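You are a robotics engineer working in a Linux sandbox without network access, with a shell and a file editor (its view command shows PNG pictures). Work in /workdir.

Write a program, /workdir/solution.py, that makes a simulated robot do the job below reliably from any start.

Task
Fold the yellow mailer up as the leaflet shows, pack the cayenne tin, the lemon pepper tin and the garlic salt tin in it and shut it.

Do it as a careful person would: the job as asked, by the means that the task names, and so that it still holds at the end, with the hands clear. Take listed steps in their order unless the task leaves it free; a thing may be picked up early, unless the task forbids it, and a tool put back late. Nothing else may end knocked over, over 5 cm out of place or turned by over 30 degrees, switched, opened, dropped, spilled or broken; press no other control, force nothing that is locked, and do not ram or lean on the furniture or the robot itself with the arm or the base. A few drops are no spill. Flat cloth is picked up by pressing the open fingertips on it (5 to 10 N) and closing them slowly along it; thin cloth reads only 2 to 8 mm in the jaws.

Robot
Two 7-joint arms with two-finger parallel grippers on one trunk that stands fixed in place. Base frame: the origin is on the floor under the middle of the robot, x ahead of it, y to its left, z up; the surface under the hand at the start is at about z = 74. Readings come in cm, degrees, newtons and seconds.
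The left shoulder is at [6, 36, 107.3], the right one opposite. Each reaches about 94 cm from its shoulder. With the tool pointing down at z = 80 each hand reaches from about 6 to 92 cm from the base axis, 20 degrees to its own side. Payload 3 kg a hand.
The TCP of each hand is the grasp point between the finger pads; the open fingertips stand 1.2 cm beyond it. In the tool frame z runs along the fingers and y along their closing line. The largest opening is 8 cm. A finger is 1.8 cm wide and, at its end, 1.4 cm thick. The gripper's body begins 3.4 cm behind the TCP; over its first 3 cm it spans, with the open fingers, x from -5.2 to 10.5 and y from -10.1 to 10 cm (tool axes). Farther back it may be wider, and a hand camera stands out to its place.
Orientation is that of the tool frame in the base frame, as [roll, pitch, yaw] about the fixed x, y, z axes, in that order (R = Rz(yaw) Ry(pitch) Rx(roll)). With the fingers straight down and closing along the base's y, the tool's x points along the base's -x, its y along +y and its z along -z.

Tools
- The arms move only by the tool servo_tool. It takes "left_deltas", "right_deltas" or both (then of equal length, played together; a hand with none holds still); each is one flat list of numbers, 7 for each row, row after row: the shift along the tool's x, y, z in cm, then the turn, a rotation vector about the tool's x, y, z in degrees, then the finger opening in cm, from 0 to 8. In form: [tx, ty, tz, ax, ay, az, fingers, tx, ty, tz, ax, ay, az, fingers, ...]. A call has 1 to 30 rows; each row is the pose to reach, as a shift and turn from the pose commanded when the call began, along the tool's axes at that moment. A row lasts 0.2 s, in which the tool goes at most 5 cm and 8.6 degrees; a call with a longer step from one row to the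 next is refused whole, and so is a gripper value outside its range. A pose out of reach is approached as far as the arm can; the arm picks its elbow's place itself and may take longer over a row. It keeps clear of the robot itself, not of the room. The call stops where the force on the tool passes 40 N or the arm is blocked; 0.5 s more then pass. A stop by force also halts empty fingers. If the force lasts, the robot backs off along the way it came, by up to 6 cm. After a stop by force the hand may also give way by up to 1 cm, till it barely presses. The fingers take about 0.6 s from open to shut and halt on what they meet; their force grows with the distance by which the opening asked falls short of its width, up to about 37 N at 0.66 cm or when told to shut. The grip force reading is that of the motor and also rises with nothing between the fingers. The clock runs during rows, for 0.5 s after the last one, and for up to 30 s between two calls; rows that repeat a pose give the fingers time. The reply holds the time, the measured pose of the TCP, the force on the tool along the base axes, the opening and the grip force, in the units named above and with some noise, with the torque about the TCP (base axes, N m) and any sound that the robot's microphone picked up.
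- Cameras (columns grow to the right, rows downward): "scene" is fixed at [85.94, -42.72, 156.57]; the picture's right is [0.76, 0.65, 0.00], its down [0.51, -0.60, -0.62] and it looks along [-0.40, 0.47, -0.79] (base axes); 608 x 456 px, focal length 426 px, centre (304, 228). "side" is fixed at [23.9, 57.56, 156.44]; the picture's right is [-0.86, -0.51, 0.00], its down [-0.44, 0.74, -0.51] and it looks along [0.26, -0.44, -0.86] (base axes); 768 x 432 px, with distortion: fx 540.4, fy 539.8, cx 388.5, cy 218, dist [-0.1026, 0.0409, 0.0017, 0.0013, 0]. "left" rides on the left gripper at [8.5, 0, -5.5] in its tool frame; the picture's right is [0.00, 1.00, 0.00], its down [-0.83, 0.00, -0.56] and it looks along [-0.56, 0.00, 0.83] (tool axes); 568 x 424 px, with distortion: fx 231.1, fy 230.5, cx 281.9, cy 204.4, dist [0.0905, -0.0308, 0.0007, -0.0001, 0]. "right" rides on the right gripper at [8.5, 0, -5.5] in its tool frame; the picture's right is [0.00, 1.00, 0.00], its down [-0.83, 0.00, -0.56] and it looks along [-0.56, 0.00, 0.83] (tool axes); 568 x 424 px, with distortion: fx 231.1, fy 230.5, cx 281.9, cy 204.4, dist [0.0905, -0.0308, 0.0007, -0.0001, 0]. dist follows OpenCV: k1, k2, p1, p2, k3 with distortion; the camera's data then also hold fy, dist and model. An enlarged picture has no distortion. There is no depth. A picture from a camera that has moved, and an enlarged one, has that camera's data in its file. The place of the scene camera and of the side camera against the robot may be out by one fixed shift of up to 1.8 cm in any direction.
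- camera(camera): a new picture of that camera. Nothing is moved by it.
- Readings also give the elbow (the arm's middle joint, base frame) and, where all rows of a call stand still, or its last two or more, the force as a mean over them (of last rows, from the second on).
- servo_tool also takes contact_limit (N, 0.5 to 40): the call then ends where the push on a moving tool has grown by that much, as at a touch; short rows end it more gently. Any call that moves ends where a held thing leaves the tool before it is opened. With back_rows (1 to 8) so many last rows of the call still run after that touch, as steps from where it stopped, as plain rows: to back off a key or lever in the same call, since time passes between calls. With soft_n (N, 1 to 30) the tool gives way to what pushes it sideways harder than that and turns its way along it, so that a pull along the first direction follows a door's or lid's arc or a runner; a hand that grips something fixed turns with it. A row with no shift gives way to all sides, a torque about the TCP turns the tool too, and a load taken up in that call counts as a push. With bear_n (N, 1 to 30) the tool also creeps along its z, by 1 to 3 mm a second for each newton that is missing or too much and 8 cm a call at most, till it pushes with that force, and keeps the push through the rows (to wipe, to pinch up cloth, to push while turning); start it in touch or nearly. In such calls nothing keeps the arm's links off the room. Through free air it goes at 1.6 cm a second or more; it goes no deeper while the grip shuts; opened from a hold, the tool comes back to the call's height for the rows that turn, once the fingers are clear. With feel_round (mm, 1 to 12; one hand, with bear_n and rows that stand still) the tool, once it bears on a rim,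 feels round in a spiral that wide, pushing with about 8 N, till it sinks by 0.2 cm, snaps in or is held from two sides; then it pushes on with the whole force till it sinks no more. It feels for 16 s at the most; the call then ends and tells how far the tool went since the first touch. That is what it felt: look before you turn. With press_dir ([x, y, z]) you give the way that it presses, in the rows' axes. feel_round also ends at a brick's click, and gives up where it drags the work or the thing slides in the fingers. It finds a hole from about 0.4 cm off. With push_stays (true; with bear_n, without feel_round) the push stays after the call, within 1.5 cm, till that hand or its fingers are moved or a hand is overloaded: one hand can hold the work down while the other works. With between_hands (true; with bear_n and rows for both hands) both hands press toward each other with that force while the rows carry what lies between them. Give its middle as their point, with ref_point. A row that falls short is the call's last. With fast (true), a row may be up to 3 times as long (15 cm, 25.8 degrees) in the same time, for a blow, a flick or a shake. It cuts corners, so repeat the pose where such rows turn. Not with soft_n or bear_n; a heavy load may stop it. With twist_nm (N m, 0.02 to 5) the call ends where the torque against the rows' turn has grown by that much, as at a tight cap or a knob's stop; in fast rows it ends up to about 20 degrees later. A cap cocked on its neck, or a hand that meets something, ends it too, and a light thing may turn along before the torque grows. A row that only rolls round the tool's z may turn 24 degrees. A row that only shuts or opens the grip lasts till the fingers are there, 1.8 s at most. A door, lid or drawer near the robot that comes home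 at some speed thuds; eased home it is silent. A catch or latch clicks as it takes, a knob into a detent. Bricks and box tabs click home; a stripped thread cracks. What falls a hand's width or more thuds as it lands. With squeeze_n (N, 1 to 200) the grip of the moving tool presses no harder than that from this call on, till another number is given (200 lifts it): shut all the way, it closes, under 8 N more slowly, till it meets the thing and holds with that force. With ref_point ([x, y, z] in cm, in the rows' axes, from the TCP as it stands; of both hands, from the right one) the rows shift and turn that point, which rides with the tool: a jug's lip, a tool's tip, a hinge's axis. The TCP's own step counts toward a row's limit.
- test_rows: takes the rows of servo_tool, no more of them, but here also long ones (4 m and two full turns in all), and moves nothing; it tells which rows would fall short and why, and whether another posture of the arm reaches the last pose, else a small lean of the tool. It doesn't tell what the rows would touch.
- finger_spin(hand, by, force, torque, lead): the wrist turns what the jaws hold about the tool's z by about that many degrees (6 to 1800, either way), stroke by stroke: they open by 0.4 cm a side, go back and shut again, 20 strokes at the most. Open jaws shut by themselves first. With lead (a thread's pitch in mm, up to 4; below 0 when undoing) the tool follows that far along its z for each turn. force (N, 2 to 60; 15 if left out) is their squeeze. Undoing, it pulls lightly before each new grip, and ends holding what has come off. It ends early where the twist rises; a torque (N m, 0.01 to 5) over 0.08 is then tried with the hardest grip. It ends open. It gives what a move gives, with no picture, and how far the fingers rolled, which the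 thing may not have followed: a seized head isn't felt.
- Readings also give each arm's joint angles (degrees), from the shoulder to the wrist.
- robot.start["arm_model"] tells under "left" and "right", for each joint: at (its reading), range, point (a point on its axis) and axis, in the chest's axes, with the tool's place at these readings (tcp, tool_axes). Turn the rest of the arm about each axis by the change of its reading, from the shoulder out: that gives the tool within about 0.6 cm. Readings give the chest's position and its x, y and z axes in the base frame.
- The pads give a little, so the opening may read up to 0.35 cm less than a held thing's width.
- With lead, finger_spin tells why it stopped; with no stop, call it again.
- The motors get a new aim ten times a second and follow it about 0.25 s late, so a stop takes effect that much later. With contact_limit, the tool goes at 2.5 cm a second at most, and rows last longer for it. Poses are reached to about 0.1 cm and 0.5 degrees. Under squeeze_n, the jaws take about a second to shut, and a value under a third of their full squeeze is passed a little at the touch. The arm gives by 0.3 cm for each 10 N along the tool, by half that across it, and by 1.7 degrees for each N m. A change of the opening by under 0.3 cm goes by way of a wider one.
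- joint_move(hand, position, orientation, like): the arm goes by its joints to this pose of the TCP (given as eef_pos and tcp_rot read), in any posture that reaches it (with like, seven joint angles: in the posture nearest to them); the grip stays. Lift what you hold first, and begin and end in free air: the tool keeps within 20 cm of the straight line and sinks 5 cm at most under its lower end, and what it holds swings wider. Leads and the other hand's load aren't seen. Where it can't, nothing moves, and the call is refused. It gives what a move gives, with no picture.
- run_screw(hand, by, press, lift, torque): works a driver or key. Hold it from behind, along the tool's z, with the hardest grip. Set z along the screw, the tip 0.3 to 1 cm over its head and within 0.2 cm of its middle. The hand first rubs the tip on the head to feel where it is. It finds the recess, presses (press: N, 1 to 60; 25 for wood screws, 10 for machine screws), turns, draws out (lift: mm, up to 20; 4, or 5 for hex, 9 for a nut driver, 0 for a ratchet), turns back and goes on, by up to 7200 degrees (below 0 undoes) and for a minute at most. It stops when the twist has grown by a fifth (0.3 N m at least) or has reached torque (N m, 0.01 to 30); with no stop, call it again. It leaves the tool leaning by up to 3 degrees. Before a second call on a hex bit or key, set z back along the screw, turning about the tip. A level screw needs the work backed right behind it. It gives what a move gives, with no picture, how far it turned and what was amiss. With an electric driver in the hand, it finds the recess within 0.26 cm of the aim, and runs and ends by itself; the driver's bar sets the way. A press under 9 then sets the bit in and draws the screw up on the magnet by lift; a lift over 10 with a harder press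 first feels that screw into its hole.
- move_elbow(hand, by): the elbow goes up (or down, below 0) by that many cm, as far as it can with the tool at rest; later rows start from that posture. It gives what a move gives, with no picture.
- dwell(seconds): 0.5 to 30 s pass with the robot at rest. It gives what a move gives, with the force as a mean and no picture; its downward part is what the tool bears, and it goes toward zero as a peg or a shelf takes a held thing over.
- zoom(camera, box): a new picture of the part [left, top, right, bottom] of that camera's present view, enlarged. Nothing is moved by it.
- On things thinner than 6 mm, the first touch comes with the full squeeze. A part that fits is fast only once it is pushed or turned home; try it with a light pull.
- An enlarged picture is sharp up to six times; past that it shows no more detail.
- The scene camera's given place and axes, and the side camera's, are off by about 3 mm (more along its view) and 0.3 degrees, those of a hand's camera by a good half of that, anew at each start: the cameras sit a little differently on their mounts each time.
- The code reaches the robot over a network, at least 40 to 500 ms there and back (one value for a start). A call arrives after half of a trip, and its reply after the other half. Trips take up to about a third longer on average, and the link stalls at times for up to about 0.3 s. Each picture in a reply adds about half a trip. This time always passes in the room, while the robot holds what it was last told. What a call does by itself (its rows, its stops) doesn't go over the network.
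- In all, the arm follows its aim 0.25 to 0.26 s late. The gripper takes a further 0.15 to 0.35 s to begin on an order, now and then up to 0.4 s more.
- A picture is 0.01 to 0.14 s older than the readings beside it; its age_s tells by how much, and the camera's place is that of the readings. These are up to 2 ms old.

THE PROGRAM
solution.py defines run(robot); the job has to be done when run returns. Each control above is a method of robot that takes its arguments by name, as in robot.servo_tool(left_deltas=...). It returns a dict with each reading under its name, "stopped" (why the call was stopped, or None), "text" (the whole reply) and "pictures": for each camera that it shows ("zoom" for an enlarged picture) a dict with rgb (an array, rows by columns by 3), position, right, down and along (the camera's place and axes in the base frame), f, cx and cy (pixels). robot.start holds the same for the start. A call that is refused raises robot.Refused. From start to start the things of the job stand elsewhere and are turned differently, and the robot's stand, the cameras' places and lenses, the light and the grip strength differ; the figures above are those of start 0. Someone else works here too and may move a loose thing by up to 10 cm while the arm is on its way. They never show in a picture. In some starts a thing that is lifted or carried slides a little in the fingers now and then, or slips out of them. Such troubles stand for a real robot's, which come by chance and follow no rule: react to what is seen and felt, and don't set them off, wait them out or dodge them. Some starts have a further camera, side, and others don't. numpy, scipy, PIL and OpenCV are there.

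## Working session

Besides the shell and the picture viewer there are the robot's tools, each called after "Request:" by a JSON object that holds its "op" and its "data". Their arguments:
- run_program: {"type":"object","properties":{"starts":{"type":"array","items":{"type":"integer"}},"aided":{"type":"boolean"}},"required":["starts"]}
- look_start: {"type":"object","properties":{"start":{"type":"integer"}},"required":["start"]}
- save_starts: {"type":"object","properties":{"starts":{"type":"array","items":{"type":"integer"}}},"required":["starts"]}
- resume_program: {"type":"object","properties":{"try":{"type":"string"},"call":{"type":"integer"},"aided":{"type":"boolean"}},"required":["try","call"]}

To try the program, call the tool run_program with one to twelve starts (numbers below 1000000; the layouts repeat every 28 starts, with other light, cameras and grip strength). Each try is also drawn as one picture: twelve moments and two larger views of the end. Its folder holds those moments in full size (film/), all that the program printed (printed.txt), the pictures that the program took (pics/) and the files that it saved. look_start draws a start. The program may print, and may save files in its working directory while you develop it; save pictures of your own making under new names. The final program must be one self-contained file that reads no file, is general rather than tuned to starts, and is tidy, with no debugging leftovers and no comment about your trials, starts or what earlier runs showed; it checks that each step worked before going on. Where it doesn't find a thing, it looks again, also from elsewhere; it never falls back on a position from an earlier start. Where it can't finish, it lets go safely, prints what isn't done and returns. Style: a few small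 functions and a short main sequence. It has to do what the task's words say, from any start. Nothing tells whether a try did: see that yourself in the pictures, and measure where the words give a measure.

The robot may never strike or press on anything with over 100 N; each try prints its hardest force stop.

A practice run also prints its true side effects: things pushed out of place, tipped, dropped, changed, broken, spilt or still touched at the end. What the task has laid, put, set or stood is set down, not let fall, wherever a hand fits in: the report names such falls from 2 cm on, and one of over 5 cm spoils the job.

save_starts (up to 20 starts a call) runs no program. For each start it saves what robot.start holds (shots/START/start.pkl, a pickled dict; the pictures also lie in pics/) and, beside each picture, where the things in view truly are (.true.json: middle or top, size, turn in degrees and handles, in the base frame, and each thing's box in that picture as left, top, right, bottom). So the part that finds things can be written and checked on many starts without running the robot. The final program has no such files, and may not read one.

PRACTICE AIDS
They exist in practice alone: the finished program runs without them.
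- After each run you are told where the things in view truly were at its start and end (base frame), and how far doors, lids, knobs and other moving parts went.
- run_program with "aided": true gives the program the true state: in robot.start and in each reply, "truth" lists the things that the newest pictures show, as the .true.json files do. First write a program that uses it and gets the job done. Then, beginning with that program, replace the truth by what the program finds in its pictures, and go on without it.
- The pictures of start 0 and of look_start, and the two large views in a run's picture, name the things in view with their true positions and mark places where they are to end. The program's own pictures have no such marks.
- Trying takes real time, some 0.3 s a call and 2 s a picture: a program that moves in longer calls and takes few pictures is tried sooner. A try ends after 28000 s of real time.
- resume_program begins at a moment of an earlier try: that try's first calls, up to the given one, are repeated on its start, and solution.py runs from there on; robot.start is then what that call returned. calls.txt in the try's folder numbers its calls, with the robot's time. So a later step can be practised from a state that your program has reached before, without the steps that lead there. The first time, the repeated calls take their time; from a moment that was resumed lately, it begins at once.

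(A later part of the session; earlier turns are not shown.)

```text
truly, parts that move: yellow mailer right lid wing turns from 90 (shut) to 0 (open) degrees: 0 at the start, 0 to 166.6 on the way, 89.4 at the end; yellow mailer right back ear turns from 90 (shut) to 0 (open) degrees: 0 at the start, -24.3 to 141.9 on the way, 89.4 at the end; yellow mailer right outer wall turns from 90 (shut) to 0 (open) degrees: -0 at the start, -0 to 90.6 on the way, 89.5 at the end; yellow mailer right wall top turns from 90 (shut) to 0 (open) degrees: -0 at the start, -0 to 94 on the way, 93.4 at the end; yellow mailer lid turns from 90 (shut) to 0 (open) degrees: -0 at the start, -57.3 to 91 on the way, 90.9 at the end; yellow mailer right inner wall turns from 90 (shut) to 0 (open) degrees: -0 at the start, -0 to 108.9 on the way, 85.9 at the end; yellow mailer back wall turns from 90 (shut) to 0 (open) degrees: -0 at the start, -0 to 145.1 on the way, 91.3 at the end; yellow mailer tuck flap turns from 90 (shut) to 0 (open) degrees: -0 at the start, -0.8 to 112.2 on the way, 88.5 at the end
The mailer is folded, packed and shut.

start 203: the program ran to its end; ended at 747 s after 354 calls; force stops 1, the hardest at 40 N; side effects: none; picture: runs/118_start203/film.png
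truly, at the start (base frame, cm): yellow mailer middle [56.6, 24.3, 74.1], turned 163.0 degrees; cayenne tin middle [73.3, -22.4, 75.6], turned 61.0 degrees; yellow mailer inside top [56.5, 23.9, 74.3], turned 163.0 degrees; lemon pepper tin middle [66.2, -17.9, 75.6], turned 56.0 degrees; garlic salt tin middle [59.0, -13.3, 75.6], turned 62.0 degrees; yellow mailer right back ear middle [43.1, 20.1, 74.1], turned to 0.0 degrees (shut 90.0, open 0.0); yellow mailer back wall middle [54.3, 16.5, 74.1], turned to -0.0 degrees (shut 90.0, open 0.0); yellow mailer right lid wing middle [41.6, 12.1, 74.1], turned to 0.0 degrees (shut 90.0, open 0.0); yellow mailer right outer wall middle [44.4, 28.0, 74.1], turned to -0.0 degrees (shut 90.0, open 0.0); yellow mailer lid middle [51.9, 8.9, 74.1], turned to -0.0 degrees (shut 90.0, open 0.0); yellow mailer right wall top middle [41.3, 29.0, 74.1], turned to -0.0 degrees (shut 90.0, open 0.0); small teal board middle [66.2, -17.9, 74.4], turned 58.0 degrees; yellow mailer right inner wall middle [38.2, 29.9, 74.1], turned to -0.0 degrees (shut 90.0, open 0.0); yellow mailer right front ear middle [47.8, 35.3, 74.1], turned to -0.0 degrees (shut 90.0, open 0.0); yellow mailer front wall middle [59.0, 32.0, 74.1], turned to 0.0 degrees (shut 90.0, open 0.0); yellow mailer tuck flap middle [49.7, 1.7, 74.1], turned to -0.0 degrees (shut 90.0, open 0.0)
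truly, at the end (base frame, cm): yellow mailer middle [49.6, 21.5, 74.1], turned -90.0 degrees; cayenne tin middle [50.3, 16.2, 75.1], turned 1.0 degrees; yellow mailer inside top [50.0, 21.5, 74.3], turned -90.0 degrees; lemon pepper tin middle [50.3, 27.0, 75.1], turned 0.0 degrees; garlic salt tin middle [50.0, 21.6, 75.1], turned 0.0 degrees; yellow mailer right wall top middle [49.6, 12.0, 80.1], turned to 88.7 degrees (shut 90.0, open 0.0); yellow mailer left wall top middle [49.6, 31.0, 80.1], turned to 85.3 degrees (shut 90.0, open 0.0); yellow mailer right front ear middle [46.4, 12.0, 77.2], turned to 89.5 degrees (shut 90.0, open 0.0); yellow mailer left front ear middle [46.3, 31.0, 77.2], turned to 89.4 degrees (shut 90.0, open 0.0); yellow mailer right outer wall middle [49.6, 11.6, 77.1], turned to 89.5 degrees (shut 90.0, open 0.0); yellow mailer right lid wing middle [49.7, 12.9, 77.7], turned to 93.9 degrees (shut 90.0, open 0.0); yellow mailer right inner wall middle [49.6, 12.4, 77.2], turned to 90.6 degrees (shut 90.0, open 0.0); yellow mailer left outer wall middle [49.6, 31.4, 77.1], turned to 89.5 degrees (shut 90.0, open 0.0); yellow mailer left inner wall middle [49.6, 30.6, 77.2], turned to 94.0 degrees (shut 90.0, open 0.0); yellow mailer left lid wing middle [49.7, 30.1, 77.7], turned to 92.0 degrees (shut 90.0, open 0.0); yellow mailer right back ear middle [52.5, 12.0, 76.9], turned to 89.4 degrees (shut 90.0, open 0.0)
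truly, parts that move: yellow mailer right back ear turns from 90 (shut) to 0 (open) degrees: 0 at the start, -21.8 to 144.6 on the way, 89.4 at the end; yellow mailer back wall turns from 90 (shut) to 0 (open) degrees: -0 at the start, -0 to 144.2 on the way, 91.3 at the end; yellow mailer right lid wing turns from 90 (shut) to 0 (open) degrees: 0 at the start, 0 to 172 on the way, 93.9 at the end; yellow mailer right outer wall turns from 90 (shut) to 0 (open) degrees: -0 at the start, -0 to 90.6 on the way, 89.5 at the end; yellow mailer lid turns from 90 (shut) to 0 (open) degrees: -0 at the start, -57.2 to 91.1 on the way, 90.9 at the end; yellow mailer right wall top turns from 90 (shut) to 0 (open) degrees: -0 at the start, -0 to 91.7 on the way, 88.7 at the end; yellow mailer right inner wall turns from 90 (shut) to 0 (open) degrees: -0 at the start, -0 to 111.3 on the way, 90.6 at the end; yellow mailer right front ear turns from 90 (shut) to 0 (open) degrees: -0 at the start, -0 to 170.8 on the way, 89.5 at the end
The mailer is folded, packed and shut.

start 205: the program ran to its end; ended at 669 s after 329 calls; force stops 1, the hardest at 40 N; side effects: none; picture: runs/118_start205/film.png
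truly, at the start (base frame, cm): yellow mailer middle [51.7, 18.2, 74.1], turned 68.0 degrees; cayenne tin middle [57.6, -26.5, 75.6], turned 40.0 degrees; yellow mailer inside top [51.3, 18.4, 74.3], turned 68.0 degrees; lemon pepper tin middle [52.4, -19.7, 75.6], turned 35.0 degrees; garlic salt tin middle [47.3, -12.9, 75.6], turned 41.0 degrees; yellow mailer back wall middle [44.2, 21.3, 74.1], turned to -0.0 degrees (shut 90.0, open 0.0); yellow mailer right back ear middle [48.8, 32.1, 74.1], turned to 0.0 degrees (shut 90.0, open 0.0); yellow mailer lid middle [36.8, 24.3, 74.1], turned to -0.0 degrees (shut 90.0, open 0.0); yellow mailer right outer wall middle [56.5, 30.0, 74.1], turned to -0.0 degrees (shut 90.0, open 0.0); yellow mailer right lid wing middle [40.9, 34.4, 74.1], turned to 0.0 degrees (shut 90.0, open 0.0); yellow mailer front wall middle [59.1, 15.1, 74.1], turned to 0.0 degrees (shut 90.0, open 0.0); yellow mailer right wall top middle [57.8, 33.1, 74.1], turned to -0.0 degrees (shut 90.0, open 0.0); small teal board middle [52.4, -19.7, 74.4], turned 37.0 degrees; yellow mailer left back ear middle [39.8, 10.4, 74.1], turned to 0.0 degrees (shut 90.0, open 0.0); yellow mailer right front ear middle [63.5, 26.0, 74.1], turned to -0.0 degrees (shut 90.0, open 0.0); yellow mailer left outer wall middle [46.8, 6.4, 74.1], turned to -0.0 degrees (shut 90.0, open 0.0)
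truly, at the end (base frame, cm): yellow mailer middle [48.5, 21.4, 74.1], turned -89.0 degrees; yellow mailer inside top [48.9, 21.4, 74.3], turned -89.0 degrees; lemon pepper tin middle [49.0, 26.7, 75.1], turned 0.0 degrees; garlic salt tin middle [49.0, 21.5, 75.1], turned 0.0 degrees; yellow mailer right wall top middle [48.6, 11.8, 80.0], turned to 94.3 degrees (shut 90.0, open 0.0); yellow mailer left wall top middle [48.4, 30.9, 80.1], turned to 86.1 degrees (shut 90.0, open 0.0); yellow mailer right front ear middle [45.4, 11.8, 77.1], turned to 89.4 degrees (shut 90.0, open 0.0); yellow mailer right outer wall middle [48.6, 11.5, 77.1], turned to 89.5 degrees (shut 90.0, open 0.0); yellow mailer right lid wing middle [48.7, 12.8, 77.7], turned to 92.5 degrees (shut 90.0, open 0.0); yellow mailer right inner wall middle [48.6, 12.2, 77.1], turned to 85.0 degrees (shut 90.0, open 0.0); yellow mailer left front ear middle [45.2, 30.9, 77.1], turned to 89.4 degrees (shut 90.0, open 0.0); yellow mailer right back ear middle [51.4, 11.9, 76.9], turned to 89.5 degrees (shut 90.0, open 0.0); yellow mailer left outer wall middle [48.4, 31.2, 77.1], turned to 89.5 degrees (shut 90.0, open 0.0); yellow mailer left inner wall middle [48.4, 30.5, 77.2], turned to 93.2 degrees (shut 90.0, open 0.0); yellow mailer left lid wing middle [48.5, 30.0, 77.7], turned to 91.9 degrees (shut 90.0, open 0.0); yellow mailer left back ear middle [51.2, 30.9, 76.9], turned to 89.5 degrees (shut 90.0, open 0.0)
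truly, parts that move: yellow mailer back wall turns from 90 (shut) to 0 (open) degrees: -0 at the start, -0 to 143.6 on the way, 91.3 at the end; yellow mailer right back ear turns from 90 (shut) to 0 (open) degrees: 0 at the start, -20.2 to 141.6 on the way, 89.5 at the end; yellow mailer lid turns from 90 (shut) to 0 (open) degrees: -0 at the start, -56.7 to 91.3 on the way, 91.3 at the end; yellow mailer right outer wall turns from 90 (shut) to 0 (open) degrees: -0 at the start, -0 to 90.5 on the way, 89.5 at the end; yellow mailer right lid wing turns from 90 (shut) to 0 (open) degrees: 0 at the start, 0 to 172 on the way, 92.5 at the end; yellow mailer front wall turns from 90 (shut) to 0 (open) degrees: 0 at the start, 0 to 96.7 on the way, 84.9 at the end; yellow mailer right wall top turns from 90 (shut) to 0 (open) degrees: -0 at the start, -0 to 94.3 on the way, 94.3 at the end; yellow mailer left back ear turns from 90 (shut) to 0 (open) degrees: 0 at the start, -20.2 to 143.3 on the way, 89.5 at the end
The mailer is folded, packed and shut.

start 207: the program ran to its end; ended at 592 s after 329 calls; force stops 0; side effects: none; picture: runs/118_start207/film.png
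truly, at the start (base frame, cm): yellow mailer middle [51.6, 11.5, 74.1], turned -37.0 degrees; cayenne tin middle [66.5, -32.8, 75.6], turned 1.0 degrees; yellow mailer inside top [51.8, 11.8, 74.3], turned -37.0 degrees; lemon pepper tin middle [66.8, -24.3, 75.6], turned -4.0 degrees; garlic salt tin middle [67.1, -15.8, 75.6], turned 2.0 degrees; yellow mailer lid middle [61.3, 24.3, 74.1], turned to -0.0 degrees (shut 90.0, open 0.0); yellow mailer back wall middle [56.5, 18.0, 74.1], turned to -0.0 degrees (shut 90.0, open 0.0); yellow mailer leaflet middle [85.1, 23.6, 87.3], turned -82.0 degrees; yellow mailer tuck flap middle [65.9, 30.3, 74.1], turned to -0.0 degrees (shut 90.0, open 0.0); yellow mailer right lid wing middle [70.0, 17.7, 74.1], turned to 0.0 degrees (shut 90.0, open 0.0); yellow mailer left lid wing middle [52.7, 30.9, 74.1], turned to 0.0 degrees (shut 90.0, open 0.0); yellow mailer right back ear middle [65.8, 10.7, 74.1], turned to 0.0 degrees (shut 90.0, open 0.0); small teal board middle [66.8, -24.3, 74.4], turned -2.0 degrees; yellow mailer left back ear middle [47.1, 24.9, 74.1], turned to 0.0 degrees (shut 90.0, open 0.0); yellow mailer right outer wall middle [61.8, 3.8, 74.1], turned to -0.0 degrees (shut 90.0, open 0.0); yellow mailer left outer wall middle [41.4, 19.2, 74.1], turned to -0.0 degrees (shut 90.0, open 0.0)
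truly, at the end (base frame, cm): yellow mailer middle [49.9, 21.6, 74.1], turned -90.0 degrees; cayenne tin middle [50.4, 16.2, 75.1], turned 0.0 degrees; yellow mailer inside top [50.3, 21.6, 74.3], turned -90.0 degrees; lemon pepper tin middle [50.4, 26.8, 75.1], turned 0.0 degrees; garlic salt tin middle [50.6, 21.5, 75.1], turned 0.0 degrees; yellow mailer right wall top middle [49.9, 12.1, 80.0], turned to 93.0 degrees (shut 90.0, open 0.0); yellow mailer left wall top middle [49.9, 31.1, 80.1], turned to 86.4 degrees (shut 90.0, open 0.0); yellow mailer right front ear middle [46.8, 12.1, 77.2], turned to 89.5 degrees (shut 90.0, open 0.0); yellow mailer right outer wall middle [49.9, 11.7, 77.1], turned to 89.5 degrees (shut 90.0, open 0.0); yellow mailer left front ear middle [46.8, 31.1, 77.2], turned to 89.4 degrees (shut 90.0, open 0.0); yellow mailer right lid wing middle [50.0, 12.9, 77.7], turned to 90.9 degrees (shut 90.0, open 0.0); yellow mailer right inner wall middle [49.9, 12.4, 77.1], turned to 86.3 degrees (shut 90.0, open 0.0); yellow mailer left outer wall middle [49.9, 31.4, 77.1], turned to 89.5 degrees (shut 90.0, open 0.0); yellow mailer left inner wall middle [49.9, 30.7, 77.2], turned to 92.9 degrees (shut 90.0, open 0.0); yellow mailer right back ear middle [52.8, 12.1, 76.9], turned to 89.4 degrees (shut 90.0, open 0.0); yellow mailer left lid wing middle [50.0, 30.2, 77.7], turned to 93.1 degrees (shut 90.0, open 0.0)
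truly, parts that move: yellow mailer lid turns from 90 (shut) to 0 (open) degrees: -0 at the start, -56.7 to 91.4 on the way, 91.2 at the end; yellow mailer back wall turns from 90 (shut) to 0 (open) degrees: -0 at the start, -0 to 144.5 on the way, 91.3 at the end; yellow mailer tuck flap turns from 90 (shut) to 0 (open) degrees: -0 at the start, -0.8 to 116.4 on the way, 88.2 at the end; yellow mailer right lid wing turns from 90 (shut) to 0 (open) degrees: 0 at the start, 0 to 172 on the way, 90.9 at the end; yellow mailer left lid wing turns from 90 (shut) to 0 (open) degrees: 0 at the start, -1.5 to 172 on the way, 93.1 at the end; yellow mailer right back ear turns from 90 (shut) to 0 (open) degrees: 0 at the start, -22.6 to 144.8 on the way, 89.4 at the end; yellow mailer left back ear turns from 90 (shut) to 0 (open) degrees: 0 at the start, -22.6 to 145.6 on the way, 89.5 at the end; yellow mailer right outer wall turns from 90 (shut) to 0 (open) degrees: -0 at the start, -0 to 90.5 on the way, 89.5 at the end
The mailer is folded, packed and shut.

start 208: the program ran to its end; ended at 653 s after 348 calls; force stops 1, the hardest at 40 N; side effects: none; picture: runs/118_start208/film.png
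truly, at the start (base frame, cm): yellow mailer middle [50.3, 18.9, 74.1], turned -89.0 degrees; cayenne tin middle [80.7, -22.1, 75.6], turned 90.0 degrees; yellow mailer inside top [50.7, 18.9, 74.3], turned -89.0 degrees; lemon pepper tin middle [72.2, -21.7, 75.6], turned 85.0 degrees; garlic salt tin middle [63.7, -21.2, 75.6], turned 91.0 degrees; yellow mailer left back ear middle [58.1, 30.8, 74.1], turned to 0.0 degrees (shut 90.0, open 0.0); yellow mailer left lid wing middle [66.2, 30.0, 74.1], turned to 0.0 degrees (shut 90.0, open 0.0); yellow mailer back wall middle [58.5, 19.0, 74.1], turned to -0.0 degrees (shut 90.0, open 0.0); yellow mailer lid middle [66.4, 19.2, 74.1], turned to -0.0 degrees (shut 90.0, open 0.0); yellow mailer left outer wall middle [50.1, 31.7, 74.1], turned to -0.0 degrees (shut 90.0, open 0.0); yellow mailer left wall top middle [50.1, 35.0, 74.1], turned to -0.0 degrees (shut 90.0, open 0.0); yellow mailer left inner wall middle [50.0, 38.2, 74.1], turned to -0.0 degrees (shut 90.0, open 0.0); yellow mailer tuck flap middle [74.0, 19.3, 74.1], turned to -0.0 degrees (shut 90.0, open 0.0); yellow mailer left front ear middle [42.2, 30.5, 74.1], turned to -0.0 degrees (shut 90.0, open 0.0); yellow mailer front wall middle [42.3, 18.7, 74.1], turned to 0.0 degrees (shut 90.0, open 0.0); yellow mailer right back ear middle [58.5, 7.3, 74.1], turned to 0.0 degrees (shut 90.0, open 0.0)
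truly, at the end (base frame, cm): yellow mailer middle [50.2, 22.5, 74.1], turned -90.0 degrees; cayenne tin middle [50.8, 17.1, 75.1], turned -1.0 degrees; yellow mailer inside top [50.6, 22.5, 74.3], turned -90.0 degrees; lemon pepper tin middle [50.6, 27.8, 75.1], turned 1.0 degrees; garlic salt tin middle [50.6, 22.5, 75.1], turned 0.0 degrees; yellow mailer right wall top middle [50.2, 13.0, 80.0], turned to 92.6 degrees (shut 90.0, open 0.0); yellow mailer left wall top middle [50.2, 32.0, 80.1], turned to 86.4 degrees (shut 90.0, open 0.0); yellow mailer right front ear middle [47.0, 13.0, 77.2], turned to 89.4 degrees (shut 90.0, open 0.0); yellow mailer right outer wall middle [50.2, 12.6, 77.1], turned to 89.5 degrees (shut 90.0, open 0.0); yellow mailer right lid wing middle [50.3, 13.8, 77.7], turned to 91.1 degrees (shut 90.0, open 0.0); yellow mailer left front ear middle [47.0, 32.0, 77.2], turned to 89.4 degrees (shut 90.0, open 0.0); yellow mailer right inner wall middle [50.2, 13.4, 77.2], turned to 86.6 degrees (shut 90.0, open 0.0); yellow mailer left outer wall middle [50.2, 32.4, 77.1], turned to 89.5 degrees (shut 90.0, open 0.0); yellow mailer right back ear middle [53.0, 13.0, 76.9], turned to 89.5 degrees (shut 90.0, open 0.0); yellow mailer left inner wall middle [50.2, 31.6, 77.2], turned to 92.8 degrees (shut 90.0, open 0.0); yellow mailer left lid wing middle [50.3, 31.1, 77.7], turned to 91.3 degrees (shut 90.0, open 0.0)
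truly, parts that move: yellow mailer left back ear turns from 90 (shut) to 0 (open) degrees: 0 at the start, -22.3 to 141.8 on the way, 89.5 at the end; yellow mailer left lid wing turns from 90 (shut) to 0 (open) degrees: 0 at the start, 0 to 169.2 on the way, 91.3 at the end; yellow mailer back wall turns from 90 (shut) to 0 (open) degrees: -0 at the start, -0.1 to 144.4 on the way, 91.3 at the end; yellow mailer lid turns from 90 (shut) to 0 (open) degrees: -0 at the start, -57.3 to 91 on the way, 91 at the end; yellow mailer left outer wall turns from 90 (shut) to 0 (open) degrees: -0 at the start, -0.5 to 90.6 on the way, 89.5 at the end; yellow mailer left wall top turns from 90 (shut) to 0 (open) degrees: -0 at the start, -0 to 89.1 on the way, 86.4 at the end; yellow mailer left inner wall turns from 90 (shut) to 0 (open) degrees: -0 at the start, -0 to 111.3 on the way, 92.8 at the end; yellow mailer tuck flap turns from 90 (shut) to 0 (open) degrees: -0 at the start, -0.6 to 110.9 on the way, 88.4 at the end
The mailer is folded, packed and shut.

start 209: the program ran to its end; ended at 602 s after 321 calls; force stops 0; side effects: none; picture: runs/118_start209/film.png
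truly, at the start (base frame, cm): yellow mailer middle [61.4, 17.6, 74.1], turned 72.0 degrees; cayenne tin middle [48.3, -11.9, 75.6], turned -169.0 degrees; yellow mailer inside top [61.0, 17.7, 74.3], turned 72.0 degrees; lemon pepper tin middle [49.6, -20.3, 75.6], turned -174.0 degrees; garlic salt tin middle [50.8, -28.7, 75.6], turned -168.0 degrees; yellow mailer right back ear middle [57.4, 31.2, 74.1], turned to 0.0 degrees (shut 90.0, open 0.0); yellow mailer right outer wall middle [65.3, 29.8, 74.1], turned to -0.0 degrees (shut 90.0, open 0.0); yellow mailer right wall top middle [66.3, 32.9, 74.1], turned to -0.0 degrees (shut 90.0, open 0.0); yellow mailer right lid wing middle [49.5, 32.9, 74.1], turned to 0.0 degrees (shut 90.0, open 0.0); yellow mailer right inner wall middle [67.3, 35.9, 74.1], turned to -0.0 degrees (shut 90.0, open 0.0); yellow mailer back wall middle [53.7, 20.1, 74.1], turned to -0.0 degrees (shut 90.0, open 0.0); small teal board middle [49.6, -20.3, 74.4], turned -172.0 degrees; yellow mailer lid middle [46.1, 22.5, 74.1], turned to -0.0 degrees (shut 90.0, open 0.0); yellow mailer right front ear middle [72.6, 26.3, 74.1], turned to -0.0 degrees (shut 90.0, open 0.0); yellow mailer front wall middle [69.1, 15.1, 74.1], turned to 0.0 degrees (shut 90.0, open 0.0); yellow mailer tuck flap middle [38.9, 24.9, 74.1], turned to -0.0 degrees (shut 90.0, open 0.0)
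truly, at the end (base frame, cm): yellow mailer middle [49.7, 21.5, 74.1], turned -90.0 degrees; cayenne tin middle [50.1, 16.2, 75.1], turned -180.0 degrees; yellow mailer inside top [50.1, 21.5, 74.3], turned -90.0 degrees; lemon pepper tin middle [50.2, 27.0, 75.1], turned -180.0 degrees; garlic salt tin middle [50.2, 21.4, 75.1], turned -180.0 degrees; yellow mailer right wall top middle [49.7, 12.0, 80.0], turned to 93.5 degrees (shut 90.0, open 0.0); yellow mailer left wall top middle [49.7, 31.0, 80.1], turned to 85.9 degrees (shut 90.0, open 0.0); yellow mailer right front ear middle [46.6, 12.0, 77.2], turned to 89.4 degrees (shut 90.0, open 0.0); yellow mailer right outer wall middle [49.7, 11.6, 77.1], turned to 89.5 degrees (shut 90.0, open 0.0); yellow mailer left front ear middle [46.5, 31.0, 77.2], turned to 89.4 degrees (shut 90.0, open 0.0); yellow mailer right lid wing middle [49.8, 12.8, 77.7], turned to 89.6 degrees (shut 90.0, open 0.0); yellow mailer right inner wall middle [49.7, 12.3, 77.1], turned to 85.8 degrees (shut 90.0, open 0.0); yellow mailer left outer wall middle [49.7, 31.3, 77.1], turned to 89.5 degrees (shut 90.0, open 0.0); yellow mailer right back ear middle [52.6, 12.0, 76.9], turned to 89.4 degrees (shut 90.0, open 0.0); yellow mailer left inner wall middle [49.7, 30.6, 77.2], turned to 93.4 degrees (shut 90.0, open 0.0); yellow mailer left lid wing middle [49.8, 30.1, 77.7], turned to 91.4 degrees (shut 90.0, open 0.0)
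truly, parts that move: yellow mailer right back ear turns from 90 (shut) to 0 (open) degrees: 0 at the start, -21.3 to 142.7 on the way, 89.4 at the end; yellow mailer right outer wall turns from 90 (shut) to 0 (open) degrees: -0 at the start, -0 to 90.5 on the way, 89.5 at the end; yellow mailer right wall top turns from 90 (shut) to 0 (open) degrees: -0 at the start, -0 to 93.5 on the way, 93.5 at the end; yellow mailer right lid wing turns from 90 (shut) to 0 (open) degrees: 0 at the start, 0 to 166.6 on the way, 89.6 at the end; yellow mailer right inner wall turns from 90 (shut) to 0 (open) degrees: -0 at the start, -0 to 110.2 on the way, 85.8 at the end; yellow mailer back wall turns from 90 (shut) to 0 (open) degrees: -0 at the start, -0 to 144 on the way, 91.3 at the end; yellow mailer lid turns from 90 (shut) to 0 (open) degrees: -0 at the start, -57.4 to 91.4 on the way, 91.3 at the end; yellow mailer right front ear turns from 90 (shut) to 0 (open) degrees: -0 at the start, -0 to 171 on the way, 89.4 at the end
The mailer is folded, packed and shut.

start 211: the program ran to its end; ended at 615 s after 335 calls; force stops 0; side effects: none; picture: runs/118_start211/film.png
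truly, at the start (base frame, cm): yellow mailer middle [59.5, 17.7, 74.1], turned -27.0 degrees; cayenne tin middle [49.4, -32.9, 75.6], turned 12.0 degrees; yellow mailer inside top [59.7, 18.0, 74.3], turned -27.0 degrees; lemon pepper tin middle [48.0, -24.5, 75.6], turned 7.0 degrees; garlic salt tin middle [46.6, -16.1, 75.6], turned 13.0 degrees; small teal board middle [48.0, -24.5, 74.4], turned 9.0 degrees; yellow mailer left outer wall middle [48.0, 23.4, 74.1], turned to -0.0 degrees (shut 90.0, open 0.0); yellow mailer left back ear middle [52.6, 30.0, 74.1], turned to 0.0 degrees (shut 90.0, open 0.0); yellow mailer left wall top middle [45.1, 24.9, 74.1], turned to -0.0 degrees (shut 90.0, open 0.0); yellow mailer left front ear middle [45.4, 15.8, 74.1], turned to -0.0 degrees (shut 90.0, open 0.0); yellow mailer back wall middle [63.1, 24.9, 74.1], turned to -0.0 degrees (shut 90.0, open 0.0); yellow mailer left inner wall middle [42.2, 26.3, 74.1], turned to -0.0 degrees (shut 90.0, open 0.0); yellow mailer front wall middle [55.9, 10.4, 74.1], turned to 0.0 degrees (shut 90.0, open 0.0); yellow mailer left lid wing middle [57.0, 36.9, 74.1], turned to 0.0 degrees (shut 90.0, open 0.0); yellow mailer lid middle [66.7, 32.0, 74.1], turned to -0.0 degrees (shut 90.0, open 0.0); yellow mailer right back ear middle [73.5, 19.5, 74.1], turned to 0.0 degrees (shut 90.0, open 0.0)
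truly, at the end (base frame, cm): yellow mailer middle [49.8, 21.5, 74.1], turned -91.0 degrees; cayenne tin middle [50.3, 16.1, 75.1], turned 0.0 degrees; yellow mailer inside top [50.2, 21.5, 74.3], turned -91.0 degrees; lemon pepper tin middle [50.3, 26.8, 75.1], turned -1.0 degrees; garlic salt tin middle [50.3, 21.5, 75.1], turned -1.0 degrees; yellow mailer right wall top middle [49.7, 12.0, 80.0], turned to 93.2 degrees (shut 90.0, open 0.0); yellow mailer left wall top middle [49.9, 31.0, 80.1], turned to 86.1 degrees (shut 90.0, open 0.0); yellow mailer right front ear middle [46.6, 12.0, 77.2], turned to 89.4 degrees (shut 90.0, open 0.0); yellow mailer right outer wall middle [49.7, 11.7, 77.1], turned to 89.5 degrees (shut 90.0, open 0.0); yellow mailer right lid wing middle [49.8, 12.8, 77.7], turned to 89.0 degrees (shut 90.0, open 0.0); yellow mailer left front ear middle [46.7, 31.0, 77.2], turned to 89.4 degrees (shut 90.0, open 0.0); yellow mailer right inner wall middle [49.7, 12.4, 77.1], turned to 86.1 degrees (shut 90.0, open 0.0); yellow mailer left outer wall middle [49.9, 31.4, 77.1], turned to 89.5 degrees (shut 90.0, open 0.0); yellow mailer right back ear middle [52.6, 12.0, 76.9], turned to 89.4 degrees (shut 90.0, open 0.0); yellow mailer left inner wall middle [49.9, 30.6, 77.2], turned to 93.2 degrees (shut 90.0, open 0.0); yellow mailer left lid wing middle [50.0, 30.1, 77.7], turned to 93.2 degrees (shut 90.0, open 0.0)
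truly, parts that move: yellow mailer left outer wall turns from 90 (shut) to 0 (open) degrees: -0 at the start, -0 to 90.4 on the way, 89.5 at the end; yellow mailer left back ear turns from 90 (shut) to 0 (open) degrees: 0 at the start, -21.6 to 145.8 on the way, 89.5 at the end; yellow mailer left wall top turns from 90 (shut) to 0 (open) degrees: -0 at the start, -0.1 to 89.7 on the way, 86.1 at the end; yellow mailer left front ear turns from 90 (shut) to 0 (open) degrees: -0 at the start, -0 to 166.5 on the way, 89.4 at the end; yellow mailer back wall turns from 90 (shut) to 0 (open) degrees: -0 at the start, -0 to 144.1 on the way, 91.3 at the end; yellow mailer left inner wall turns from 90 (shut) to 0 (open) degrees: -0 at the start, -0 to 109.9 on the way, 93.2 at the end; yellow mailer front wall turns from 90 (shut) to 0 (open) degrees: 0 at the start, 0 to 95.8 on the way, 84.6 at the end; yellow mailer left lid wing turns from 90 (shut) to 0 (open) degrees: 0 at the start, -1.5 to 171.9 on the way, 93.2 at the end
The mailer is folded, packed and shut.

start 212: the program ran to its end; ended at 630 s after 342 calls; force stops 0; side effects: none; picture: runs/118_start212/film.png
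truly, at the start (base frame, cm): yellow mailer middle [57.3, 19.4, 74.1], turned -66.0 degrees; cayenne tin middle [54.0, -9.8, 75.6], turned -175.0 degrees; yellow mailer inside top [57.6, 19.6, 74.3], turned -66.0 degrees; lemon pepper tin middle [54.2, -18.3, 75.6], turned 180.0 degrees; garlic salt tin middle [54.4, -26.8, 75.6], turned -174.0 degrees; yellow mailer left back ear middle [59.8, 33.4, 74.1], turned to 0.0 degrees (shut 90.0, open 0.0); yellow mailer back wall middle [64.7, 22.7, 74.1], turned to -0.0 degrees (shut 90.0, open 0.0); small teal board middle [54.2, -18.3, 74.4], turned -178.0 degrees; yellow mailer left outer wall middle [52.1, 31.1, 74.1], turned to -0.0 degrees (shut 90.0, open 0.0); yellow mailer left lid wing middle [67.5, 35.9, 74.1], turned to 0.0 degrees (shut 90.0, open 0.0); yellow mailer left wall top middle [50.7, 34.1, 74.1], turned to -0.0 degrees (shut 90.0, open 0.0); yellow mailer lid middle [71.9, 26.0, 74.1], turned to -0.0 degrees (shut 90.0, open 0.0); yellow mailer left inner wall middle [49.4, 37.1, 74.1], turned to -0.0 degrees (shut 90.0, open 0.0); yellow mailer left front ear middle [45.2, 26.9, 74.1], turned to -0.0 degrees (shut 90.0, open 0.0); yellow mailer front wall middle [49.9, 16.2, 74.1], turned to 0.0 degrees (shut 90.0, open 0.0); yellow mailer tuck flap middle [78.9, 29.0, 74.1], turned to -0.0 degrees (shut 90.0, open 0.0)
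truly, at the end (base frame, cm): yellow mailer middle [51.9, 21.5, 74.1], turned -90.0 degrees; cayenne tin middle [52.7, 16.0, 75.1], turned 180.0 degrees; yellow mailer inside top [52.3, 21.5, 74.3], turned -90.0 degrees; lemon pepper tin middle [52.6, 26.7, 75.1], turned 179.0 degrees; garlic salt tin middle [52.6, 21.5, 75.1], turned 179.0 degrees; yellow mailer right wall top middle [51.9, 12.0, 80.1], turned to 88.7 degrees (shut 90.0, open 0.0); yellow mailer left wall top middle [52.0, 31.0, 80.1], turned to 84.3 degrees (shut 90.0, open 0.0); yellow mailer right front ear middle [48.6, 12.0, 77.2], turned to 89.4 degrees (shut 90.0, open 0.0); yellow mailer right outer wall middle [51.9, 11.7, 77.1], turned to 89.5 degrees (shut 90.0, open 0.0); yellow mailer left front ear middle [48.8, 31.1, 77.2], turned to 89.4 degrees (shut 90.0, open 0.0); yellow mailer right lid wing middle [52.0, 12.8, 77.7], turned to 90.9 degrees (shut 90.0, open 0.0); yellow mailer right inner wall middle [51.9, 12.4, 77.2], turned to 90.6 degrees (shut 90.0, open 0.0); yellow mailer left outer wall middle [52.0, 31.4, 77.1], turned to 89.5 degrees (shut 90.0, open 0.0); yellow mailer right back ear middle [54.7, 12.0, 76.9], turned to 89.4 degrees (shut 90.0, open 0.0); yellow mailer left lid wing middle [52.1, 30.3, 77.7], turned to 89.0 degrees (shut 90.0, open 0.0); yellow mailer left inner wall middle [52.0, 30.7, 77.3], turned to 94.9 degrees (shut 90.0, open 0.0)
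truly, parts that move: yellow mailer left back ear turns from 90 (shut) to 0 (open) degrees: 0 at the start, -18.3 to 142.3 on the way, 89.5 at the end; yellow mailer back wall turns from 90 (shut) to 0 (open) degrees: -0 at the start, -0 to 143 on the way, 91.3 at the end; yellow mailer left outer wall turns from 90 (shut) to 0 (open) degrees: -0 at the start, -0.2 to 90.3 on the way, 89.5 at the end; yellow mailer left lid wing turns from 90 (shut) to 0 (open) degrees: 0 at the start, -0.5 to 159.8 on the way, 89 at the end; yellow mailer left wall top turns from 90 (shut) to 0 (open) degrees: -0 at the start, -0 to 87.2 on the way, 84.3 at the end; yellow mailer lid turns from 90 (shut) to 0 (open) degrees: -0 at the start, -55.8 to 90.8 on the way, 90.7 at the end; yellow mailer left inner wall turns from 90 (shut) to 0 (open) degrees: -0 at the start, -0 to 110.1 on the way, 94.9 at the end; yellow mailer left front ear turns from 90 (shut) to 0 (open) degrees: -0 at the start, -0 to 167.2 on the way, 89.4 at the end
The mailer is folded, packed and shut.

start 213: the program ran to its end; ended at 665 s after 363 calls; force stops 0; side effects: none; picture: runs/118_start213/film.png
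truly, at the start (base frame, cm): yellow mailer middle [60.6, 14.9, 74.1], turned 81.0 degrees; cayenne tin middle [81.9, -23.7, 75.6], turned 83.0 degrees; yellow mailer inside top [60.2, 15.0, 74.3], turned 81.0 degrees; lemon pepper tin middle [73.5, -22.3, 75.6], turned 78.0 degrees; garlic salt tin middle [65.1, -20.9, 75.6], turned 84.0 degrees; yellow mailer right outer wall middle [62.7, 27.5, 74.1], turned to -0.0 degrees (shut 90.0, open 0.0); yellow mailer right front ear middle [70.3, 25.2, 74.1], turned to -0.0 degrees (shut 90.0, open 0.0); yellow mailer front wall middle [68.5, 13.6, 74.1], turned to 0.0 degrees (shut 90.0, open 0.0); yellow mailer right wall top middle [63.2, 30.8, 74.1], turned to -0.0 degrees (shut 90.0, open 0.0); yellow mailer right back ear middle [54.6, 27.8, 74.1], turned to 0.0 degrees (shut 90.0, open 0.0); yellow mailer back wall middle [52.5, 16.2, 74.1], turned to -0.0 degrees (shut 90.0, open 0.0); yellow mailer right inner wall middle [63.7, 33.9, 74.1], turned to -0.0 degrees (shut 90.0, open 0.0); yellow mailer leaflet middle [88.9, 17.3, 87.3], turned -104.0 degrees; yellow mailer left front ear middle [66.5, 2.0, 74.1], turned to -0.0 degrees (shut 90.0, open 0.0); yellow mailer left outer wall middle [58.4, 2.3, 74.1], turned to -0.0 degrees (shut 90.0, open 0.0); yellow mailer right lid wing middle [46.5, 28.2, 74.1], turned to 0.0 degrees (shut 90.0, open 0.0)
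truly, at the end (base frame, cm): yellow mailer middle [50.0, 22.0, 74.1], turned -90.0 degrees; cayenne tin middle [50.4, 16.7, 75.1], turned -1.0 degrees; yellow mailer inside top [50.4, 22.0, 74.3], turned -90.0 degrees; lemon pepper tin middle [50.6, 27.3, 75.1], turned -1.0 degrees; garlic salt tin middle [50.4, 22.1, 75.1], turned -1.0 degrees; yellow mailer right wall top middle [50.0, 12.5, 80.0], turned to 94.1 degrees (shut 90.0, open 0.0); yellow mailer left wall top middle [50.1, 31.5, 80.1], turned to 83.2 degrees (shut 90.0, open 0.0); yellow mailer right front ear middle [46.8, 12.5, 77.1], turned to 89.4 degrees (shut 90.0, open 0.0); yellow mailer right outer wall middle [50.0, 12.1, 77.1], turned to 89.6 degrees (shut 90.0, open 0.0); yellow mailer right lid wing middle [50.0, 13.3, 77.7], turned to 90.4 degrees (shut 90.0, open 0.0); yellow mailer right inner wall middle [50.0, 12.9, 77.1], turned to 85.2 degrees (shut 90.0, open 0.0); yellow mailer left front ear middle [46.9, 31.5, 77.1], turned to 89.4 degrees (shut 90.0, open 0.0); yellow mailer right back ear middle [52.8, 12.5, 76.9], turned to 89.5 degrees (shut 90.0, open 0.0); yellow mailer left outer wall middle [50.1, 31.9, 77.1], turned to 89.6 degrees (shut 90.0, open 0.0); yellow mailer left inner wall middle [50.1, 31.1, 77.3], turned to 96.0 degrees (shut 90.0, open 0.0); yellow mailer left lid wing middle [50.1, 30.6, 77.7], turned to 92.2 degrees (shut 90.0, open 0.0)
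truly, parts that move: yellow mailer right outer wall turns from 90 (shut) to 0 (open) degrees: -0 at the start, -0 to 90.5 on the way, 89.6 at the end; yellow mailer right front ear turns from 90 (shut) to 0 (open) degrees: -0 at the start, -0 to 172 on the way, 89.4 at the end; yellow mailer front wall turns from 90 (shut) to 0 (open) degrees: 0 at the start, 0 to 96.3 on the way, 84.8 at the end; yellow mailer right wall top turns from 90 (shut) to 0 (open) degrees: -0 at the start, -0 to 94.1 on the way, 94.1 at the end; yellow mailer right back ear turns from 90 (shut) to 0 (open) degrees: 0 at the start, -21.1 to 143.6 on the way, 89.5 at the end; yellow mailer back wall turns from 90 (shut) to 0 (open) degrees: -0 at the start, -0.2 to 144 on the way, 91.3 at the end; yellow mailer right inner wall turns from 90 (shut) to 0 (open) degrees: -0 at the start, -0 to 109.6 on the way, 85.2 at the end; yellow mailer left front ear turns from 90 (shut) to 0 (open) degrees: -0 at the start, -0 to 164.8 on the way, 89.4 at the end
The mailer is folded, packed and shut.

start 215: the program ran to its end; ended at 1163 s after 692 calls; force stops 0; side effects: none; picture: runs/118_start215/film.png
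truly, at the start (base frame, cm): yellow mailer middle [36.8, 10.3, 74.1], turned -103.0 degrees; cayenne tin middle [70.5, -13.0, 75.6], turned 100.0 degrees; yellow mailer inside top [37.2, 10.2, 74.3], turned -103.0 degrees; lemon pepper tin middle [62.1, -14.0, 75.6], turned 95.0 degrees; garlic salt tin middle [53.6, -15.0, 75.6], turned 101.0 degrees; yellow mailer leaflet middle [77.4, 22.7, 87.3], turned -101.0 degrees; yellow mailer left lid wing middle [54.9, 17.3, 74.1], turned to 0.0 degrees (shut 90.0, open 0.0); yellow mailer tuck flap middle [59.9, 5.1, 74.1], turned to -0.0 degrees (shut 90.0, open 0.0); yellow mailer lid middle [52.5, 6.7, 74.1], turned to -0.0 degrees (shut 90.0, open 0.0); yellow mailer left back ear middle [47.2, 20.0, 74.1], turned to 0.0 degrees (shut 90.0, open 0.0); yellow mailer back wall middle [44.8, 8.5, 74.1], turned to -0.0 degrees (shut 90.0, open 0.0); small teal board middle [62.1, -14.0, 74.4], turned 97.0 degrees; yellow mailer left outer wall middle [39.7, 22.8, 74.1], turned to -0.0 degrees (shut 90.0, open 0.0); yellow mailer left wall top middle [40.4, 26.0, 74.1], turned to -0.0 degrees (shut 90.0, open 0.0); yellow mailer left inner wall middle [41.1, 29.1, 74.1], turned to -0.0 degrees (shut 90.0, open 0.0); yellow mailer right lid wing middle [50.1, -3.8, 74.1], turned to 0.0 degrees (shut 90.0, open 0.0)
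truly, at the end (base frame, cm): yellow mailer middle [45.7, 32.0, 74.1], turned -90.0 degrees; cayenne tin middle [70.5, -13.0, 75.6], turned 100.0 degrees; yellow mailer inside top [46.1, 32.0, 74.3], turned -90.0 degrees; lemon pepper tin middle [62.1, -14.0, 75.6], turned 95.0 degrees; garlic salt tin middle [53.6, -15.0, 75.6], turned 101.0 degrees; yellow mailer right lid wing middle [52.9, 23.2, 85.3], turned to 86.9 degrees (shut 90.0, open 0.0); yellow mailer right wall top middle [45.7, 22.5, 80.1], turned to 74.7 degrees (shut 90.0, open 0.0); yellow mailer right outer wall middle [45.7, 22.2, 77.1], turned to 89.7 degrees (shut 90.0, open 0.0); yellow mailer right front ear middle [42.4, 22.5, 77.2], turned to 89.4 degrees (shut 90.0, open 0.0); yellow mailer right inner wall middle [45.7, 22.9, 77.4], turned to 104.4 degrees (shut 90.0, open 0.0); yellow mailer left lid wing middle [52.9, 40.7, 85.3], turned to 90.3 degrees (shut 90.0, open 0.0); yellow mailer right back ear middle [48.9, 22.5, 77.2], turned to 89.4 degrees (shut 90.0, open 0.0); yellow mailer tuck flap middle [57.2, 32.0, 90.4], turned to 48.0 degrees (shut 90.0, open 0.0); yellow mailer left wall top middle [45.7, 41.5, 80.1], turned to 84.1 degrees (shut 90.0, open 0.0); yellow mailer left front ear middle [42.4, 41.5, 77.2], turned to 89.4 degrees (shut 90.0, open 0.0); yellow mailer lid middle [54.6, 32.0, 83.9], turned to -31.0 degrees (shut 90.0, open 0.0)
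truly, parts that move: yellow mailer left lid wing turns from 90 (shut) to 0 (open) degrees: 0 at the start, -0.1 to 167.8 on the way, 90.3 at the end; yellow mailer tuck flap turns from 90 (shut) to 0 (open) degrees: -0 at the start, -0.3 to 94.4 on the way, 48 at the end; yellow mailer lid turns from 90 (shut) to 0 (open) degrees: -0 at the start, -57.7 to 30.1 on the way, -31 at the end; yellow mailer left back ear turns from 90 (shut) to 0 (open) degrees: 0 at the start, -19.9 to 143.7 on the way, 89.4 at the end; yellow mailer back wall turns from 90 (shut) to 0 (open) degrees: -0 at the start, -0 to 143.5 on the way, 83 at the end; yellow mailer left outer wall turns from 90 (shut) to 0 (open) degrees: -0 at the start, -0 to 90.4 on the way, 89.5 at the end; yellow mailer left wall top turns from 90 (shut) to 0 (open) degrees: -0 at the start, -0 to 90.1 on the way, 84.1 at the end; yellow mailer left inner wall turns from 90 (shut) to 0 (open) degrees: -0 at the start, -0 to 110.1 on the way, 95.2 at the end
Stopped: the cayenne tin could not be packed. Not done: pack the cayenne tin, pack the lemon pepper tin, pack the garlic salt tin, shut the lid.
```

```bash
cd /workdir && ls runs | tail -15 && cat runs/118_start215/printed.txt | tail -20 && ls runs/118_start215/pics | grep -v json | tail -80 | tr '\n' ' ' && wc -l src/*.py
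```

```text
117_start197
117_start198
117_start202
118_start199
118_start200
118_start201
118_start203
118_start205
118_start207
118_start208
118_start209
118_start211
118_start212
118_start213
118_start215
Stopped: the cayenne tin could not be packed. Not done: pack the cayenne tin, pack the lemon pepper tin, pack the garlic salt tin, shut the lid.
375_left.png 384_left.png 388_left.png 391_right.png 393_left.png 402_left.png 407_left.png 409_right.png 413_left.png 421_left.png 425_left.png 428_right.png 430_left.png 440_left.png 444_left.png 446_right.png 450_left.png 458_left.png 463_left.png 466_right.png 468_left.png 477_left.png 481_left.png 483_right.png 487_left.png 496_left.png 500_left.png 503_right.png 505_left.png 514_left.png 518_left.png 520_right.png 524_left.png 533_left.png 537_left.png 540_right.png 542_left.png 551_left.png 555_left.png 557_right.png 562_left.png 570_left.png 574_left.png 577_right.png 579_left.png 588_left.png 592_left.png 595_right.png 599_left.png 607_left.png 611_left.png 614_right.png 616_left.png 625_left.png 629_left.png 632_right.png 636_left.png 644_left.png 648_left.png 651_right.png 653_left.png 662_left.png 666_left.png 668_right.png 673_left.png 681_left.png 685_left.png 688_right.png 690_left.png 699_left.png 703_left.png 705_right.png 709_left.png 718_left.png 722_left.png 725_right.png 727_left.png 736_left.png 740_left.png 742_right.png   101 src/1_base.py
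  227 src/2_arm.py
  167 src/3_see.py
  137 src/4_flat.py
  390 src/5_fold.py
  262 src/6_pack.py
   32 src/7_main.py
 1316 total
```

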